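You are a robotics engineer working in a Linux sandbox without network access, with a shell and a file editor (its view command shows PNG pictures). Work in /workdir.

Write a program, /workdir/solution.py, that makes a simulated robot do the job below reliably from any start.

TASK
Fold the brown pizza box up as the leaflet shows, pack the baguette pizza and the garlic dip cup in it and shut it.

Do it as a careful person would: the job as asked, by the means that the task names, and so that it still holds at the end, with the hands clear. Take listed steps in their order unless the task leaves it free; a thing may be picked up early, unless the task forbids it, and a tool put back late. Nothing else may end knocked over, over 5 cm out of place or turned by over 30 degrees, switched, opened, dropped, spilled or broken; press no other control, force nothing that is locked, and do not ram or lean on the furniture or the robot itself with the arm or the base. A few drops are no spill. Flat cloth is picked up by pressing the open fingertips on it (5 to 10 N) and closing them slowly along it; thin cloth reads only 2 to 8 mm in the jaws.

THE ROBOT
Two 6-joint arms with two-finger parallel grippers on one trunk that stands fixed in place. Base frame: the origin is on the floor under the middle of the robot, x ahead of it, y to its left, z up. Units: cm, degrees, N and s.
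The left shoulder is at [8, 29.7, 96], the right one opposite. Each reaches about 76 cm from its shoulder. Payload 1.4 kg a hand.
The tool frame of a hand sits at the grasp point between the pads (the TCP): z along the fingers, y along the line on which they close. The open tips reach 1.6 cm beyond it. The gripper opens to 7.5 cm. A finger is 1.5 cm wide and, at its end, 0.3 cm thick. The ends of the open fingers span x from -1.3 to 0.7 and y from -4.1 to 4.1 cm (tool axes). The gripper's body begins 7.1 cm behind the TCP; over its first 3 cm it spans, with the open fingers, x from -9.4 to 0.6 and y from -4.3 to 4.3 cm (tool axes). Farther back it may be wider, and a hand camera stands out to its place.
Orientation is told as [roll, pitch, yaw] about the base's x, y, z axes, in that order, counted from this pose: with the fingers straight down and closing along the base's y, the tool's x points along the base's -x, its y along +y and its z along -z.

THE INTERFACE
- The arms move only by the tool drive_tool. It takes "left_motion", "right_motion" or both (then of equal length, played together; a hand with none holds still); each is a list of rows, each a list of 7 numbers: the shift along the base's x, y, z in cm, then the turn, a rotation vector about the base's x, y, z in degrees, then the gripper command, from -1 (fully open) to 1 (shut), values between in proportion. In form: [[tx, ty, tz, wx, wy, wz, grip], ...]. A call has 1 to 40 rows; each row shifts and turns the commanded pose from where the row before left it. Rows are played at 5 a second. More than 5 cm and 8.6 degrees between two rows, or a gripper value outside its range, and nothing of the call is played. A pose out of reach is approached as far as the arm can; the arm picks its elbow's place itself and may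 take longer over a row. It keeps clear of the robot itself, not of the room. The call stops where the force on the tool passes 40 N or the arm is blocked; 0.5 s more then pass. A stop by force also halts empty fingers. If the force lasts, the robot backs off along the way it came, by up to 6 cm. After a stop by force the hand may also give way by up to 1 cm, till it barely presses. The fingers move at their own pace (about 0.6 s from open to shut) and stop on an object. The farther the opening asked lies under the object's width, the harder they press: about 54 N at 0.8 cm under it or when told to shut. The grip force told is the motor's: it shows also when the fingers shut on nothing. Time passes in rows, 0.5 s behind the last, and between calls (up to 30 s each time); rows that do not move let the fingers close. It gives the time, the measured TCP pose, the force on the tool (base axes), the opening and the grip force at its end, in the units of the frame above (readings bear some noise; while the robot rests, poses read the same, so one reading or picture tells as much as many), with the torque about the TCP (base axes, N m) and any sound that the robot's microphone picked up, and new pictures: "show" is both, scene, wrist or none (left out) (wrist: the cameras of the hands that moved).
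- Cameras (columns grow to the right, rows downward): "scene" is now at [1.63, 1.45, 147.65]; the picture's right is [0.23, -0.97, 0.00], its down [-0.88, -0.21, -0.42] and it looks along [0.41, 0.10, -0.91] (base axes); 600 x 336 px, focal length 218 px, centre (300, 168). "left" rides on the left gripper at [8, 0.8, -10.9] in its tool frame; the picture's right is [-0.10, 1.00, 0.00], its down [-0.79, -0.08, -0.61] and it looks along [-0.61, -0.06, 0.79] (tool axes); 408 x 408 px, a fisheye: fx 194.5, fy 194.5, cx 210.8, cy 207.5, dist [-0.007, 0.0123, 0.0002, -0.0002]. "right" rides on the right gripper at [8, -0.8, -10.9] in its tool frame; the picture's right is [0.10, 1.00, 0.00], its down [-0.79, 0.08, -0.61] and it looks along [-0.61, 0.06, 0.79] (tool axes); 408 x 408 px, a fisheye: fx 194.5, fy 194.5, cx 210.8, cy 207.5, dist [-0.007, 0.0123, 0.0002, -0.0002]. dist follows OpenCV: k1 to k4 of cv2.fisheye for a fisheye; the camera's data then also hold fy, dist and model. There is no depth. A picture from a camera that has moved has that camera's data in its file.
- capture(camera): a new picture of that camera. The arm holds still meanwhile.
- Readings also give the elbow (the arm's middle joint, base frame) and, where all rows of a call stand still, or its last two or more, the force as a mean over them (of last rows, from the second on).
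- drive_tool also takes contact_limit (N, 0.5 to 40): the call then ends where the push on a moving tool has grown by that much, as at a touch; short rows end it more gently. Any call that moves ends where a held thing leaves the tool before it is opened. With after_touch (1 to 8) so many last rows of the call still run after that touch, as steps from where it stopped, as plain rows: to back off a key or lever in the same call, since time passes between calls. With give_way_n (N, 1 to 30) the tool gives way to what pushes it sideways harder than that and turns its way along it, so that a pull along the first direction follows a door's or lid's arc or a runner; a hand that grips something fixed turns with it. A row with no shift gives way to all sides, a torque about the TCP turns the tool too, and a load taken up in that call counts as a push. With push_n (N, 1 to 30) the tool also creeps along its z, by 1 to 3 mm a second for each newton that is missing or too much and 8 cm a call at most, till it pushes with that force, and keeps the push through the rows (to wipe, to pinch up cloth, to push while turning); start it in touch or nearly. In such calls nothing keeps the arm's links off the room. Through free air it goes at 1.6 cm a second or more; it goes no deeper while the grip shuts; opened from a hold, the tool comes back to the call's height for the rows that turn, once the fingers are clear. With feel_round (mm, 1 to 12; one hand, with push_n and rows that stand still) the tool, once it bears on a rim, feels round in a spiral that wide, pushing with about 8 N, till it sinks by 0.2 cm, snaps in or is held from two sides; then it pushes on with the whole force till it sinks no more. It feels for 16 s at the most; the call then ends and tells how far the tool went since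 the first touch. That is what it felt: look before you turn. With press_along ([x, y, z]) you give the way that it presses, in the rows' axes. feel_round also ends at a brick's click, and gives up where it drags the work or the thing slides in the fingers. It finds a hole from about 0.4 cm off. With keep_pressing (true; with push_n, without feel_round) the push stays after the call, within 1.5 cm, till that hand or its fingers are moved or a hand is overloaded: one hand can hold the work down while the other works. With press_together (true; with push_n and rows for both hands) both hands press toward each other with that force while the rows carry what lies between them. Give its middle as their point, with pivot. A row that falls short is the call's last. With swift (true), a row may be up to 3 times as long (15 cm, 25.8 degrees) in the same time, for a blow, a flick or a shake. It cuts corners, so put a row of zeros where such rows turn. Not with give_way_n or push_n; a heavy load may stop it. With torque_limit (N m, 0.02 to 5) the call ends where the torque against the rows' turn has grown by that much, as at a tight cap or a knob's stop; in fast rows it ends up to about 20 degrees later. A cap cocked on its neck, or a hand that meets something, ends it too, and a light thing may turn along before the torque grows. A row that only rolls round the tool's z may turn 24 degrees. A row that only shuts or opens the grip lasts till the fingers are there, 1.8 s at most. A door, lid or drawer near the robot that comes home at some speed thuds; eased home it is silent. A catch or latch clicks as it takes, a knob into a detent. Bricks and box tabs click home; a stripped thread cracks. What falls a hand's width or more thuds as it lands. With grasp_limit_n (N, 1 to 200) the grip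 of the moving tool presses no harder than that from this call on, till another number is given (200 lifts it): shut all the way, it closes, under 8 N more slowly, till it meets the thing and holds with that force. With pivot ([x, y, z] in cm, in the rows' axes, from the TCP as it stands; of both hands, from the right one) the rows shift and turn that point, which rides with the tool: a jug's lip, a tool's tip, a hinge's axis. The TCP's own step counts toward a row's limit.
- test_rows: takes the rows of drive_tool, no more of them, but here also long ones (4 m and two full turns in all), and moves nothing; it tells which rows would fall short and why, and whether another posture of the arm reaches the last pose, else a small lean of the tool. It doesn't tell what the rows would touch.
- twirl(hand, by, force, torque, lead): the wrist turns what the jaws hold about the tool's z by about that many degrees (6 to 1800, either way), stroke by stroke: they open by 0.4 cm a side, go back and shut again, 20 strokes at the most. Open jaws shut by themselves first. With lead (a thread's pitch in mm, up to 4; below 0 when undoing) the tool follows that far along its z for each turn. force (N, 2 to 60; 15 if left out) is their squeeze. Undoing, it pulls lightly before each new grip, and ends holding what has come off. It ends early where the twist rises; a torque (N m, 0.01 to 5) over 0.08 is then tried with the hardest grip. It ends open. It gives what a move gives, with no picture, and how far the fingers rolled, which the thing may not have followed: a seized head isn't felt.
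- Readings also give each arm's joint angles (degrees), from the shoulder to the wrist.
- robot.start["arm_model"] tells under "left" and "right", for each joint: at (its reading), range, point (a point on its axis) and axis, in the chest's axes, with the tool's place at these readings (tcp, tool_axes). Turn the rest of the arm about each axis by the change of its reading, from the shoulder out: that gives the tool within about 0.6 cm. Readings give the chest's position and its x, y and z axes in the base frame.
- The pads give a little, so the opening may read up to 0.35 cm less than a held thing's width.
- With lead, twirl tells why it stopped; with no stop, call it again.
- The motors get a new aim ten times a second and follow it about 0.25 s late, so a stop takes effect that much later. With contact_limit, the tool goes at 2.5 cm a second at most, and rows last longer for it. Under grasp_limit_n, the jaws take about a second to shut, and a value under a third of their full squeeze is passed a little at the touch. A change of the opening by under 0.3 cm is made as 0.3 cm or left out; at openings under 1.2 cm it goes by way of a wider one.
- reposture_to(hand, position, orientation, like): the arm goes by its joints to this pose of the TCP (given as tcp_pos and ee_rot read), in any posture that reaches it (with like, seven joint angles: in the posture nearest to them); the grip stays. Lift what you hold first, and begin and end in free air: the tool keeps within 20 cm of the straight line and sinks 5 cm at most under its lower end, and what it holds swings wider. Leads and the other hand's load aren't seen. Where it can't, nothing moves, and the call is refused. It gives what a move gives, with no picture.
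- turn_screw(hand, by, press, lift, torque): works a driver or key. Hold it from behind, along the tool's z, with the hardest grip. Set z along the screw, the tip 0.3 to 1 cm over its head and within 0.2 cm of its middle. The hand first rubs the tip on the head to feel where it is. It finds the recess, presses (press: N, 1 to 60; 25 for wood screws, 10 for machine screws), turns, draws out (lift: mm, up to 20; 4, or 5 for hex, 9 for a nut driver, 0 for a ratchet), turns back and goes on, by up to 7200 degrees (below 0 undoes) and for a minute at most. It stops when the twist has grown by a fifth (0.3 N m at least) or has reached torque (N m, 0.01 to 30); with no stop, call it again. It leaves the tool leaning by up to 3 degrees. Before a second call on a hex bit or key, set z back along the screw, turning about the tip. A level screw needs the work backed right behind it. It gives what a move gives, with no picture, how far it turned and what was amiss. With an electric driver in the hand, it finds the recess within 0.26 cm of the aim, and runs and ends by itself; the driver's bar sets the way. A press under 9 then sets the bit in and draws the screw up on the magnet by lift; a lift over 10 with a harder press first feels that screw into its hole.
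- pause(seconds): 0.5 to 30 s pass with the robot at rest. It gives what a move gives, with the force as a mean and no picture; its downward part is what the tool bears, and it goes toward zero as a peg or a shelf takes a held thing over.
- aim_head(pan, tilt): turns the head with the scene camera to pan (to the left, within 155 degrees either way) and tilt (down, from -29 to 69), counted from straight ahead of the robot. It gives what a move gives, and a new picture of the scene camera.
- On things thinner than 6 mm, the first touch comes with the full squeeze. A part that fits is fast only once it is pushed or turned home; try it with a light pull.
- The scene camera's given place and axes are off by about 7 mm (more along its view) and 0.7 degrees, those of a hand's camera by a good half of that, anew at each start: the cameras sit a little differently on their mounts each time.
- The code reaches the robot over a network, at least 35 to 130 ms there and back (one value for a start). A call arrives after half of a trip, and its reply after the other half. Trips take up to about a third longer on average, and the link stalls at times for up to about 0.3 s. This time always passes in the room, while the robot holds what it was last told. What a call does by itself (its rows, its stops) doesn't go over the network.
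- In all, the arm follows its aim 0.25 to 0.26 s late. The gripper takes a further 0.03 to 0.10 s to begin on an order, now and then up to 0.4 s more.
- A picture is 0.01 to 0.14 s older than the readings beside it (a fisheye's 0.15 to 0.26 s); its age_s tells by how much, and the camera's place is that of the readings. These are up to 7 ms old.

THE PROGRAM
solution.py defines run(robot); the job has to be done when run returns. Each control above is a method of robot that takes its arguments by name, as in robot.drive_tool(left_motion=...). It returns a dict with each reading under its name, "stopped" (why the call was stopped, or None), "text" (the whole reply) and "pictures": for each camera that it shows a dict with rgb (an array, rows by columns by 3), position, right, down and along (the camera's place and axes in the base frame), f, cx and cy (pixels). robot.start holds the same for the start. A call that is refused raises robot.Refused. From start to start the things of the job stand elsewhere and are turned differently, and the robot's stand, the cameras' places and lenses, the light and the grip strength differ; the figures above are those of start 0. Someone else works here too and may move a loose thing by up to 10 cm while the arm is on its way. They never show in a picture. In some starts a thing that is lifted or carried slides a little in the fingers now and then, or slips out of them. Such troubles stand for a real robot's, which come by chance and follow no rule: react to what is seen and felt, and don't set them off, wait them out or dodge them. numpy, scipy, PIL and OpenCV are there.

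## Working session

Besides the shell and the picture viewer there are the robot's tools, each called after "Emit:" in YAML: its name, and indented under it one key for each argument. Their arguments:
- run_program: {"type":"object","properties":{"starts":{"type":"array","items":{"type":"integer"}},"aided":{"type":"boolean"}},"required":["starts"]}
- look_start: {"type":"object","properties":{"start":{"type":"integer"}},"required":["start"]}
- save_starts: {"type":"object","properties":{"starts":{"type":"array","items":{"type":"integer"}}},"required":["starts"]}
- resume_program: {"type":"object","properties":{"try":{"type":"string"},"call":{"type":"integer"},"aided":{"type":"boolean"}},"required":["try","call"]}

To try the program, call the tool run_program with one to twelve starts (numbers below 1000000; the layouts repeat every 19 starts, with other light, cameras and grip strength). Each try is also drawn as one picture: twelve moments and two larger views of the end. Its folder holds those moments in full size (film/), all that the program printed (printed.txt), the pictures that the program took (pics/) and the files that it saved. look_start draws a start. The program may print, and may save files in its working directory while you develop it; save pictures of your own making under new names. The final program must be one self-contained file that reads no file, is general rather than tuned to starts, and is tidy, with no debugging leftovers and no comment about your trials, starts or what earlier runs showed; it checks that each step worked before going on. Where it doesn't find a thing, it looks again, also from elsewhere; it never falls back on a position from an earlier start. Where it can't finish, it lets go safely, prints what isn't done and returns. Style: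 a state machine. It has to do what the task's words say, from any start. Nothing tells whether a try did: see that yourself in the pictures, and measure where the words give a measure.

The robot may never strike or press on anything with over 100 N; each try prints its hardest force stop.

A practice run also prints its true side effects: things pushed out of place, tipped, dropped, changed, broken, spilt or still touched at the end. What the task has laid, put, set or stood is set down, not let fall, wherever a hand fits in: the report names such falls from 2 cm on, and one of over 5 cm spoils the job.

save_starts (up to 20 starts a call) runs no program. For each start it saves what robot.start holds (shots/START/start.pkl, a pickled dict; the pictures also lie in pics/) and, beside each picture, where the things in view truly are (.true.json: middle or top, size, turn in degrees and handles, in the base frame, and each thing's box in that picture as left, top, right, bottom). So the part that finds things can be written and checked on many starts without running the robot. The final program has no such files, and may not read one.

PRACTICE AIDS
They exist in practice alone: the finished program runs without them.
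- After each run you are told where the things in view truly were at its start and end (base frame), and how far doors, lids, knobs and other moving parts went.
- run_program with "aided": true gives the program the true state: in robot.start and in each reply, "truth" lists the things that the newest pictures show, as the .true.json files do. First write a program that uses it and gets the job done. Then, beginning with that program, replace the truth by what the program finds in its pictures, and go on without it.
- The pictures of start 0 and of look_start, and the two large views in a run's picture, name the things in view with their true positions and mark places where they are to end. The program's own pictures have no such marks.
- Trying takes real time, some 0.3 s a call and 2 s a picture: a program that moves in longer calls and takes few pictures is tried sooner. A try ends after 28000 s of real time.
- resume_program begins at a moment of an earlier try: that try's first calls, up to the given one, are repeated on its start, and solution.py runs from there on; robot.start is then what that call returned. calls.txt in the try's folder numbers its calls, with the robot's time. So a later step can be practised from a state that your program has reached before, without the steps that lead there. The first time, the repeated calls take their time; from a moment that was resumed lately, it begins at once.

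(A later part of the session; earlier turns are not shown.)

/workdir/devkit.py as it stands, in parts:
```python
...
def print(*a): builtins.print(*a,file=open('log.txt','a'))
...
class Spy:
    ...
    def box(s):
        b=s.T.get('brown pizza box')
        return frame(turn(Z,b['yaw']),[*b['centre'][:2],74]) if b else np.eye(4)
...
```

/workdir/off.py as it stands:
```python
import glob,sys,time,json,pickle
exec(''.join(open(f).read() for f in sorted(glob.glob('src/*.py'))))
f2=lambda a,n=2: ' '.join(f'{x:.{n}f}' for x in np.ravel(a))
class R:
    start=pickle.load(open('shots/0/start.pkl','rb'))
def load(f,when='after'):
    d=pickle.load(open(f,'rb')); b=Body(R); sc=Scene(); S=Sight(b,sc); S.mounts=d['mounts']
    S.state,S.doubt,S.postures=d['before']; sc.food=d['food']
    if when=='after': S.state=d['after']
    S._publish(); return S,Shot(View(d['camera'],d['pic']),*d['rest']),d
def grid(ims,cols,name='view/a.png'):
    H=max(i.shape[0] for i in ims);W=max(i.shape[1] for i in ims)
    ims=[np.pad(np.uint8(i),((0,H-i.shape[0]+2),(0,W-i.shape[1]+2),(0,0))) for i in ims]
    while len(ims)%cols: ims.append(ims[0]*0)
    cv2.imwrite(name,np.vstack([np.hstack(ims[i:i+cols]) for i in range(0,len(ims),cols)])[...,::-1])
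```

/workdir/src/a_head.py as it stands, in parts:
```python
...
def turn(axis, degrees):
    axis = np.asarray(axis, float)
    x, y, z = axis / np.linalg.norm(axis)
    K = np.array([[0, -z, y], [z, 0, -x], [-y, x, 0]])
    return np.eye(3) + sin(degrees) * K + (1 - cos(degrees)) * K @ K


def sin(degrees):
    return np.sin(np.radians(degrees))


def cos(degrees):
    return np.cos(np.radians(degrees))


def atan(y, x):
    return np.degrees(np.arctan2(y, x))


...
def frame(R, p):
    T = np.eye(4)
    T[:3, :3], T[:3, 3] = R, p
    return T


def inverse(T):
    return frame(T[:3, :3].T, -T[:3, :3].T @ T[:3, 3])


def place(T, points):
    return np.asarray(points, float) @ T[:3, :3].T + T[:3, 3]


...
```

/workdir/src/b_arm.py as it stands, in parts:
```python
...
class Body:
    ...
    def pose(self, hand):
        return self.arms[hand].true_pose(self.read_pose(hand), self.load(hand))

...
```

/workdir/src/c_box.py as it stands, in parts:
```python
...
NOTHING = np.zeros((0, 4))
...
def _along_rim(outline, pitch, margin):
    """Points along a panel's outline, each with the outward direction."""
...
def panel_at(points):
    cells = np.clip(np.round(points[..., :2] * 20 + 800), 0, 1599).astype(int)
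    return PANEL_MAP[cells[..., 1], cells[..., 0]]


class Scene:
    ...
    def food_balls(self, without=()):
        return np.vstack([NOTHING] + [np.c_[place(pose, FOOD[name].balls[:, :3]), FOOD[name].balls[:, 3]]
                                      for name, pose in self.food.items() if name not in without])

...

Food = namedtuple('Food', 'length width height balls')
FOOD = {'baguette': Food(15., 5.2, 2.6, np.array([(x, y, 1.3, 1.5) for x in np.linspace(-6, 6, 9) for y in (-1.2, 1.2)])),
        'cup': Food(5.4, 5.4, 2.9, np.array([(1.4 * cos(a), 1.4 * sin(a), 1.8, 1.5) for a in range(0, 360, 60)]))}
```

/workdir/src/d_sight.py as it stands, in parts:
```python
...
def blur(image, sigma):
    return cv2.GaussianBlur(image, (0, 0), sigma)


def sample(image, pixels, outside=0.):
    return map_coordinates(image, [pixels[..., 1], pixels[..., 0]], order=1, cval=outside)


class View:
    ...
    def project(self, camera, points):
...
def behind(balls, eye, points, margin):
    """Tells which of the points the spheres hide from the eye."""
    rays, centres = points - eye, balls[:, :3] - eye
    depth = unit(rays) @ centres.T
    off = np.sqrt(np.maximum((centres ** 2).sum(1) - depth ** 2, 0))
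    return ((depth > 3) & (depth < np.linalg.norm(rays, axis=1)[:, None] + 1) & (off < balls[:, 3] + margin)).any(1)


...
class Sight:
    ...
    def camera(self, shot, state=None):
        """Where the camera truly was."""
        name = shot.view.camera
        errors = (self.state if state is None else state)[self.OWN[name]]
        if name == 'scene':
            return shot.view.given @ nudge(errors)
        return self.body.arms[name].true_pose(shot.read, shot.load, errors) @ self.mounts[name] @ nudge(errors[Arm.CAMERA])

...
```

View /workdir/view/a.png

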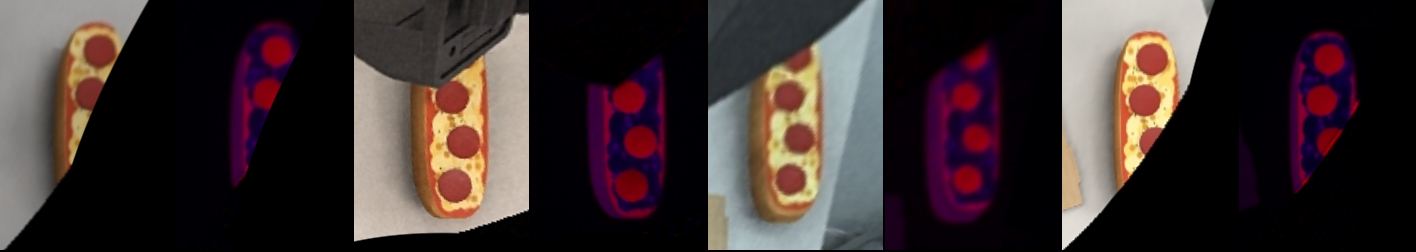

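```bash
cd /workdir; cat > src/e_bench.py <<'E'


# ---------------------------------------------------------------- finding the food, the table's edges and the clutter

class TopView:
    """A picture redrawn on a level plane; rows run along the base's x and columns along its y."""

    def __init__(self, sight, shot, level, low, high, cell):
        self.low, self.cell, self.camera = np.array(low, float), cell, sight.camera(shot)
        x, y = np.mgrid[low[0]:high[0]:cell, low[1]:high[1]:cell]
        self.points = np.stack([x, y, np.full(x.shape, level)], -1)
        self.pixels = shot.view.project(self.camera, self.points)

    def of(self, image):
        return np.float32(sample(np.float32(image), self.pixels))

    def spot(self, row, column):
        return self.low + self.cell * np.array([row, column])

    def hidden(self, balls, margin):
        near = self.points[::4, ::4]
        hidden = behind(balls, self.camera[:3, 3], near.reshape(-1, 3), margin).reshape(near.shape[:2])
        return np.kron(hidden, np.ones((4, 4), bool))[:self.points.shape[0], :self.points.shape[1]]


def food_colour(view, name):
    """How much each pixel looks like this food, from 0 to 1."""
    red, blue = view.tint[..., 0], view.tint[..., 2]
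    if name == 'cup':
        return np.clip((np.minimum(2 * red, blue) - .05) / .12, 0, 1)
    return np.clip(np.maximum((red - .2) / .1, (-blue - .32) / .08), 0, 1)


def food_template(food, yaw, cell):
    """Positive over the food's outline and negative in a band round it; the positive part sums to 1."""
    n = int((food.length / 2 + 1.2) / cell)
    x, y = np.mgrid[-n:n + 1, -n:n + 1] * cell
    along, across = x * cos(yaw) + y * sin(yaw), y * cos(yaw) - x * sin(yaw)
    outside = np.hypot(np.maximum(abs(along) - (food.length - food.width) / 2, 0), across) - food.width / 2
    template = np.clip(-outside / .6, -1, 1) * np.clip((1.2 - outside) / .3, 0, 1)
    return np.float32(template / template[template > 0].sum())


def find_food(sight, shot, name, foot, near=None):
    """The pose of this food with its foot at that height, if the picture shows it."""
    food, found = FOOD[name], None
    likeness = (2 * food_colour(shot.view, name) - 1) * shot.view.clear
    low, high = ((15, -50), (85, 70)) if near is None else (near[:2] - 22, near[:2] + 22)
    for cell, yaws in ((.4, np.arange(0, 180, 6.)), (.1, np.arange(-6, 6.1, 1.5))):
        top = TopView(sight, shot, foot + food.seen_at, low, high, cell)
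        image, best = top.of(likeness), (-1, None, None)
        for yaw in (yaws + (found[2] if found else 0) if food.length > food.width else [0.]):
            scores = cv2.filter2D(image, -1, food_template(food, yaw, cell), borderType=cv2.BORDER_CONSTANT)
            best = max(best, (scores.max(), top.spot(*np.unravel_index(scores.argmax(), scores.shape)), yaw), key=lambda b: b[0])
        found = best
        low, high = found[1] - food.length / 2 - 2.5, found[1] + food.length / 2 + 2.5
    score, spot, yaw = found
    middle = top.of(food_colour(shot.view, name) * shot.view.clear)
    if (cv2.filter2D(middle, -1, np.maximum(food_template(food, yaw, cell), 0))).max() < .45 or score < .5:
        return None
    return frame(turn(Z, yaw), [*spot, foot])


def first_line(steps, usable, start):
    """Going down the rows from `start`, the first one along which a brightness step runs."""
    strength = np.array([np.percentile(row[ok], 40) if ok.sum() > 25 else 0 for row, ok in zip(abs(steps), usable)])
    for row in range(start, 2, -1):
        if strength[row] > max(.012, 5 * np.median(abs(steps[usable]))):
            return row - 3 + np.argmax(strength[row - 3:row + 1])
    return 0


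def map_bench(sight, shot):
    """Finds the table's front and right edges, and puts spheres over the other things on it."""
    scene, view, cell = sight.scene, shot.view, .5
    top = TopView(sight, shot, scene.table, (14, -50), (88, 80), cell)
    x, y = top.points[..., 0], top.points[..., 1]
    known = np.vstack([scene.food_balls() + [0, 0, 0, 1], shot.hiding])
    on_box = cv2.dilate(np.uint8(panel_at(place(inverse(scene.box), top.points)) >= 0), np.ones((7, 7)))
    bare = (on_box == 0) & ~top.hidden(known, 1) & (top.of(view.inside) > .9)
    light = blur(top.of(view.light), .8)
    row, column = np.int32((scene.box[:2, 3] - top.low) / cell)
    right = first_line(np.gradient(light, axis=1).T, (bare & (x > scene.box[0, 3]) & (x < 68)).T, column - 24)
    front = first_line(np.gradient(light, axis=0), bare & (y > y[0, right]) & (y < 60), row - 8)
    scene.front_edge, scene.right_edge = top.spot(front, right)

    bare &= (x > scene.front_edge + 5) & (y > scene.right_edge + 2.5)
    busy = top.of(view.busy)
    things = np.uint8(bare & (busy > max(.022, 3.5 * np.median(busy[bare]))))
    things = cv2.morphologyEx(things, cv2.MORPH_CLOSE, np.ones((13, 13)))
    printed, balls = top.of(view.card) > .6, [NOTHING]
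    for contour in cv2.findContours(things, cv2.RETR_EXTERNAL, cv2.CHAIN_APPROX_SIMPLE)[0]:
        if cv2.contourArea(contour) * cell ** 2 < 25:
            continue
        area = cv2.fillConvexPoly(np.zeros(x.shape, np.uint8), cv2.convexHull(contour), 1)
        depth = cv2.distanceTransform(np.pad(area, 1), cv2.DIST_L2, 3)[1:-1, 1:-1] * cell
        rim = cv2.findContours(np.uint8(depth > 1.2), cv2.RETR_EXTERNAL, cv2.CHAIN_APPROX_NONE)[0]
        spots = np.vstack([np.zeros((0, 2))] + [c[::6, 0, ::-1] for c in rim]) * cell + top.low
        standing = (printed & bare)[area > 0].mean() > .03  # the leaflet, which leans back
        for height in np.arange(1, 30 if standing else 5, 3.):
            balls.append(np.c_[spots + [.15 * height * standing, 0], np.tile([scene.table + height, 2.5], (len(spots), 1))])
    scene.clutter = np.vstack(balls)
    scene.clutter = scene.clutter[scene.clutter[:, 0] < 84]
E
python3 - <<'E'
p='src/c_box.py'; s=open(p).read()
s=s.replace("Food = namedtuple('Food', 'length width height balls')","Food = namedtuple('Food', 'length width height seen_at balls')")
s=s.replace("Food(15., 5.2, 2.6, np","Food(15., 5.2, 2.6, 1.5, np").replace("Food(5.4, 5.4, 2.9, np","Food(5.4, 5.4, 2.9, 2.85, np")
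open(p,'w').write(s)
E
cat > t.py <<'E'
exec(open('off.py').read())
ims=[]; N={'baguette':'baguette pizza','cup':'garlic dip cup'}
for r in sorted(glob.glob('runs/058_*')):
  for f in sorted(glob.glob(r+'/shot_*.pkl'))[::-1]:
    S,sh,d=load(f); sc=S.scene; o=f[9:]; t=time.time()
    if sh.view.camera=='left': continue
    for n in N:
        p=find_food(S,sh,n,sc.table); T=d['T'][N[n]]
        if p is not None: sc.food[n]=p
        o+=f' | {n} '+('None' if p is None else f2([*(p[:2,3]-T['centre'][:2]),(atan(p[1,0],p[0,0])-T['yaw']+90)%180-90][:3 if n!='cup' else 2],1))
    if sh.view.camera!='scene': print(o); continue
    map_bench(S,sh); print(o,sc.front_edge,sc.right_edge,len(sc.clutter),f'{time.time()-t:.1f}s')
    xs,ys=np.mgrid[85:10:-.25,80:-45:-.25]; P=np.stack([xs,ys,np.full(xs.shape,S.scene.table)],-1)
    px=np.float32(sh.view.project(S.camera(sh),P)); im=cv2.remap(d['pic']['rgb'],px[...,0],px[...,1],cv2.INTER_LINEAR); q=lambda x,y:(int((80-y)*4),int((85-x)*4))
    cv2.line(im,q(sc.front_edge,80),q(sc.front_edge,sc.right_edge),(255,0,0)); cv2.line(im,q(85,sc.right_edge),q(sc.front_edge,sc.right_edge),(255,0,0))
    for b in sc.clutter:
        if b[2]<sc.table+2: cv2.circle(im,q(*b[:2]),10,(0,0,255))
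        elif b[2]>sc.table+27: cv2.circle(im,q(*b[:2]),2,(255,0,255))
    ims.append(im)
grid(ims,3)
E
python3 t.py
```

```text
start0/shot_0021.pkl | baguette 1.2 0.0 -7.0 | cup 0.1 0.4
start0/shot_0019.pkl | baguette None | cup None
start0/shot_0017.pkl | baguette None | cup None
start0/shot_0015.pkl | baguette 1.2 0.1 -5.5 | cup None
start0/shot_0004.pkl | baguette -0.5 0.1 -1.0 | cup -0.5 0.1 24.0 -17.5 268 0.3s
start14/shot_0021.pkl | baguette 0.0 -0.2 -2.5 | cup -0.4 0.1
start14/shot_0019.pkl | baguette None | cup -0.2 0.2
start14/shot_0017.pkl | baguette 0.2 -0.2 -4.0 | cup -0.3 0.2
start14/shot_0015.pkl | baguette 0.0 -0.2 -2.5 | cup -0.3 0.2
start14/shot_0004.pkl | baguette 0.5 0.5 -1.0 | cup 0.3 0.7 29.5 -26.5 264 0.3s
start18/shot_0021.pkl | baguette 0.7 0.3 -10.5 | cup None
start18/shot_0019.pkl | baguette 1.1 1.1 -15.0 | cup 0.0 -0.2
start18/shot_0017.pkl | baguette 1.2 1.5 -25.5 | cup None
start18/shot_0015.pkl | baguette 0.5 0.4 -9.0 | cup None
start18/shot_0004.pkl | baguette -0.1 -0.1 -3.0 | cup -0.3 0.0 34.5 -22.5 201 0.2s
start4/shot_0015.pkl | baguette 0.0 -0.5 -1.5 | cup None
start4/shot_0004.pkl | baguette -0.3 -0.4 0.0 | cup -0.3 -0.2 24.0 12.5 233 0.2s
start8/shot_0021.pkl | baguette -0.4 0.0 -7.0 | cup -0.2 0.5
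start8/shot_0019.pkl | baguette 0.3 0.5 -4.0 | cup 0.0 0.6
start8/shot_0017.pkl | baguette 0.6 0.7 -7.0 | cup -0.2 0.5
start8/shot_0015.pkl | baguette -0.3 0.2 -4.0 | cup -0.2 0.5
start8/shot_0004.pkl | baguette -0.2 1.3 -1.0 | cup -0.4 1.3 24.0 -31.0 292 0.2s
start9/shot_0021.pkl | baguette 0.9 -0.1 -4.0 | cup -0.6 -0.1
start9/shot_0019.pkl | baguette -0.6 0.1 -1.0 | cup -0.2 0.3
start9/shot_0017.pkl | baguette None | cup 0.1 1.0
start9/shot_0015.pkl | baguette 1.1 0.0 -4.0 | cup -0.3 0.2
start9/shot_0004.pkl | baguette 0.8 0.4 -1.0 | cup 0.9 0.6 24.0 -22.0 296 0.2s
```

View /workdir/view/a.png

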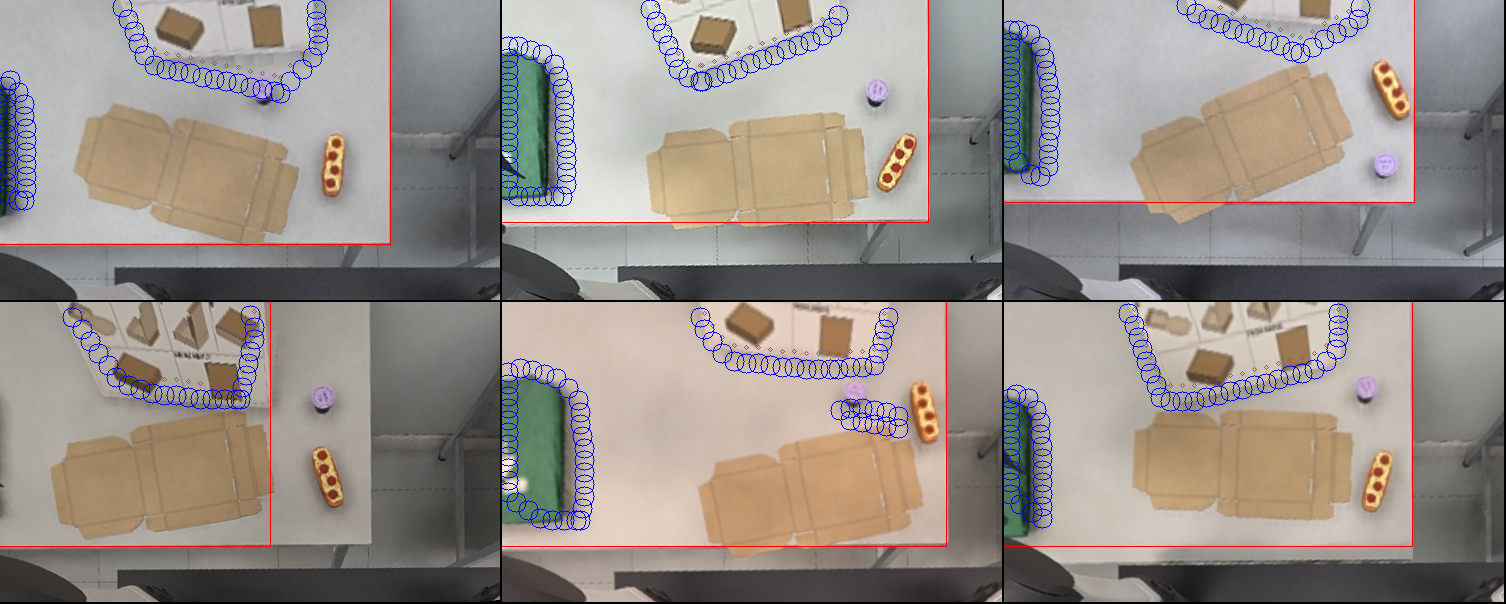

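```bash
cd /workdir; python3 - <<'E'
p='src/e_bench.py'; s=open(p).read()
a=s.index('def food_template'); b=s.index('def first_line')
s=s[:a]+'''def food_template(food, yaw, cell, slant):
    """Positive over the food's outline as seen at this slant, negative in a band round it; the positive part sums to 1."""
    n = int((food.length / 2 + 2) / cell)
    outside = np.inf
    for rise in np.linspace(*food.coloured, 3) - np.mean(food.coloured):
        x, y = np.mgrid[-n:n + 1, -n:n + 1] * cell - rise * slant[:, None, None]
        along, across = x * cos(yaw) + y * sin(yaw), y * cos(yaw) - x * sin(yaw)
        outside = np.minimum(outside, np.hypot(np.maximum(abs(along) - (food.length - food.width) / 2, 0), across) - food.width / 2)
    template = np.clip(-(outside + .15) / .6, -1, 1) * np.clip((1.2 - outside) / .3, 0, 1)
    return np.float32(template / template[template > 0].sum())


def find_food(sight, shot, name, foot, near=None):
    """The pose of this food with its foot at that height, if the picture shows it."""
    food, level = FOOD[name], foot + np.mean(FOOD[name].coloured)
    colour = food_colour(shot.view, name) * shot.view.clear
    low, high = ((15, -50), (85, 70)) if near is None else (near[:2] - 22, near[:2] + 22)
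    yaw, slant = 0., np.zeros(2)
    for cell, turns in ((.4, np.arange(0, 180, 6.)), (.12, np.arange(-7.5, 8, 1.5))):
        top = TopView(sight, shot, level, low, high, cell)
        image, yaws = top.of(2 * colour - shot.view.clear), yaw + turns * (food.length > food.width)
        scores = np.array([cv2.filter2D(image, -1, food_template(food, yaw, cell, slant), borderType=cv2.BORDER_CONSTANT)
                           for yaw in np.unique(yaws)])
        k, *best = np.unravel_index(scores.argmax(), scores.shape)
        yaw, spot = yaws[k], top.spot(*best)
        slant = (spot - top.camera[:2, 3]) / (top.camera[2, 3] - level)
        low, high = spot - food.length / 2 - 3, spot + food.length / 2 + 3
    filled = cv2.filter2D(top.of(colour), -1, np.maximum(food_template(food, yaw, cell, slant), 0))[tuple(best)]
    return frame(turn(Z, yaw), [*spot, foot]) if filled > .5 and scores.max() > .55 else None


'''+s[b:]
a=s.index('def map_bench')
s=s[:a]+'''def fence(points, margin):
    """Spots along the rectangle round these points whose near side fits them best."""
    R = min((turn(Z, yaw)[:2, :2] for yaw in range(-30, 31, 2)), key=lambda R: (points @ R[:, 0]).mean() - (points @ R[:, 0]).min())
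    (x0, y0), (x1, y1) = (points @ R).min(0) - margin, (points @ R).max(0) + margin
    return np.array([point for point, _ in _along_rim([(x0, y0), (x1, y0), (x1, y1), (x0, y1)], 3, 0)]) @ R.T


def map_bench(sight, shot):
    """Finds the table's front and right edges, and puts spheres round the other things on it."""
    scene, view, cell = sight.scene, shot.view, .5
    top = TopView(sight, shot, scene.table, (14, -50), (88, 80), cell)
    x, y = top.points[..., 0], top.points[..., 1]
    known = np.vstack([scene.food_balls() + [0, 0, 0, 1.5], shot.hiding])
    on_box = cv2.dilate(np.uint8(panel_at(place(inverse(scene.box), top.points)) >= 0), np.ones((9, 9)))
    bare = (on_box == 0) & ~top.hidden(known, 1) & (top.of(view.inside) > .9)
    light = blur(top.of(view.light), .8)
    rightmost = min([scene.box[1, 3] - 12] + [pose[1, 3] - 1 for pose in scene.food.values()])
    row, column = np.int32(([scene.box[0, 3] - 4, rightmost] - top.low) / cell)
    right = first_line(np.gradient(light, axis=1).T, (bare & (x > x[row, 0]) & (x < 75)).T, column)
    front = first_line(np.gradient(light, axis=0), bare & (y > y[0, right]) & (y < 60), row)
    scene.front_edge, scene.right_edge = top.spot(front, right)

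    bare &= (x > scene.front_edge + 5) & (y > scene.right_edge + 3)
    marks, printed = bare & (top.of(view.busy) > .05), bare & (top.of(view.card) > .6)
    count, things = cv2.connectedComponents(cv2.dilate(np.uint8(marks), np.ones((25, 25))))
    balls = [NOTHING]
    for k in range(1, count):
        if (marks & (things == k)).sum() * cell ** 2 > 20:
            spots = fence(top.points[marks & (things == k)][:, :2], -.5)
            standing = (printed & (things == k)).sum() * cell ** 2 > 20  # the leaflet, which leans back
            for height in np.arange(1, 30 if standing else 5, 3.):
                balls.append(np.c_[spots + [.15 * height * standing, 0], np.tile([scene.table + height, 2.5], (len(spots), 1))])
    scene.clutter = np.vstack(balls)
    scene.clutter = scene.clutter[scene.clutter[:, 0] < 84]
'''
open(p,'w').write(s)
p='src/c_box.py'; s=open(p).read()
s=s.replace("seen_at","coloured").replace("2.6, 1.5, np","2.6, (.5, 2.3), np").replace("2.9, 2.85, np","2.9, (2.8, 2.9), np")
open(p,'w').write(s)
E
python3 t.py | cut -c6-
```

```text
0/shot_0021.pkl | baguette 1.0 -0.2 -4.0 | cup 0.1 0.5
0/shot_0019.pkl | baguette None | cup None
0/shot_0017.pkl | baguette None | cup None
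0/shot_0015.pkl | baguette None | cup None
0/shot_0004.pkl | baguette -0.4 0.1 -1.0 | cup -0.5 0.1 24.0 -17.5 352 0.3s
14/shot_0021.pkl | baguette 0.0 -0.3 -1.0 | cup -0.3 0.1
14/shot_0019.pkl | baguette None | cup -0.2 0.2
14/shot_0017.pkl | baguette 0.2 -0.3 -1.0 | cup -0.2 0.1
14/shot_0015.pkl | baguette 0.0 -0.3 -1.0 | cup -0.2 0.2
14/shot_0004.pkl | baguette 0.7 0.4 -1.0 | cup 0.3 0.8 29.5 -26.5 323 0.3s
18/shot_0021.pkl | baguette 0.8 -0.3 -1.5 | cup None
18/shot_0019.pkl | baguette None | cup 0.0 -0.3
18/shot_0017.pkl | baguette None | cup None
18/shot_0015.pkl | baguette 0.5 -0.3 0.0 | cup None
18/shot_0004.pkl | baguette -0.0 -0.1 -1.5 | cup -0.2 0.0 34.5 -22.5 209 0.2s
4/shot_0015.pkl | baguette 0.2 -0.4 0.0 | cup None
4/shot_0004.pkl | baguette -0.2 -0.4 0.0 | cup -0.3 -0.2 24.5 -12.5 339 0.3s
8/shot_0021.pkl | baguette 0.2 0.1 -2.5 | cup -0.1 0.5
8/shot_0019.pkl | baguette 0.5 0.2 -5.5 | cup 0.0 0.6
8/shot_0017.pkl | baguette 0.7 0.6 -2.5 | cup -0.3 0.5
8/shot_0015.pkl | baguette 0.1 0.3 -1.0 | cup -0.1 0.5
8/shot_0004.pkl | baguette -0.2 1.2 -1.0 | cup -0.4 1.3 24.0 -31.0 361 0.3s
9/shot_0021.pkl | baguette 0.7 -0.1 -2.5 | cup -0.6 -0.2
9/shot_0019.pkl | baguette -0.7 0.1 0.5 | cup -0.2 0.4
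9/shot_0017.pkl | baguette None | cup 0.2 1.0
9/shot_0015.pkl | baguette 1.0 -0.1 -2.5 | cup -0.4 0.1
9/shot_0004.pkl | baguette 0.8 0.5 -1.0 | cup 0.8 0.6 24.0 -22.0 379 0.3s
```

View /workdir/view/a.png

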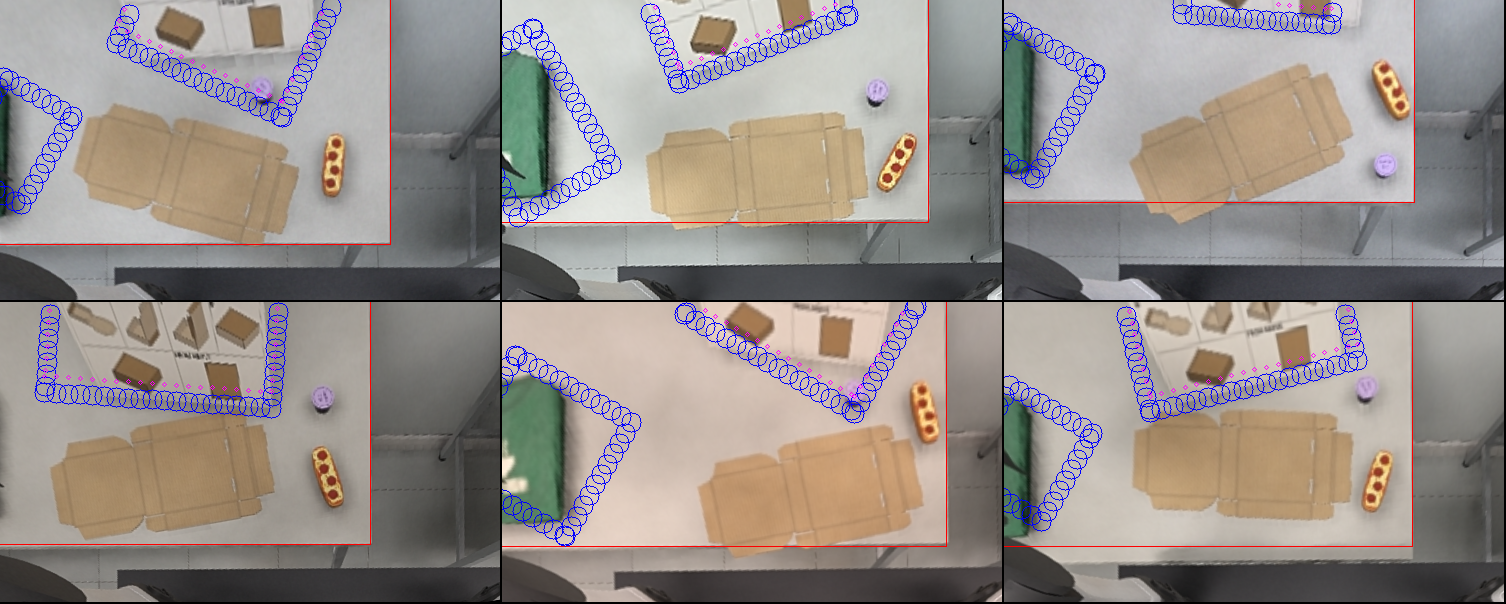

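```bash
cd /workdir; python3 - <<'E'
p='src/e_bench.py'; s=open(p).read()
s=s.replace("key=lambda R: (points @ R[:, 0]).mean() - (points @ R[:, 0]).min())","key=lambda R: min((points @ R).mean(0) - (points @ R).min(0)))")
s=s.replace("whose near side fits them best","whose near or right side fits them best")
s=s.replace('''    known = np.vstack([scene.food_balls() + [0, 0, 0, 1.5], shot.hiding])
''','')
s=s.replace('''    bare = (on_box == 0) & ~top.hidden(known, 1) & (top.of(view.inside) > .9)
''','''    bare = (on_box == 0) & ~top.hidden(shot.hiding, 1) & (top.of(view.inside) > .9)
    for ball in scene.food_balls():
        bare &= np.hypot(x - ball[0] - .7, y - ball[1]) > ball[3] + 2.5
''')
s=s.replace("[:, :2], -.5)","[:, :2], 0)")
open(p,'w').write(s)
E
python3 t.py | cut -c6- | grep 0004
```

```text
0/shot_0004.pkl | baguette -0.4 0.1 -1.0 | cup -0.5 0.1 24.0 -17.5 287 0.3s
14/shot_0004.pkl | baguette 0.7 0.4 -1.0 | cup 0.3 0.8 29.5 -26.5 312 0.3s
18/shot_0004.pkl | baguette -0.0 -0.1 -1.5 | cup -0.2 0.0 34.5 -22.5 212 0.3s
4/shot_0004.pkl | baguette -0.2 -0.4 0.0 | cup -0.3 -0.2 24.5 -12.5 349 0.3s
8/shot_0004.pkl | baguette -0.2 1.2 -1.0 | cup -0.4 1.3 24.0 -31.0 335 0.2s
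9/shot_0004.pkl | baguette 0.8 0.5 -1.0 | cup 0.8 0.6 24.0 -22.0 385 0.2s
```

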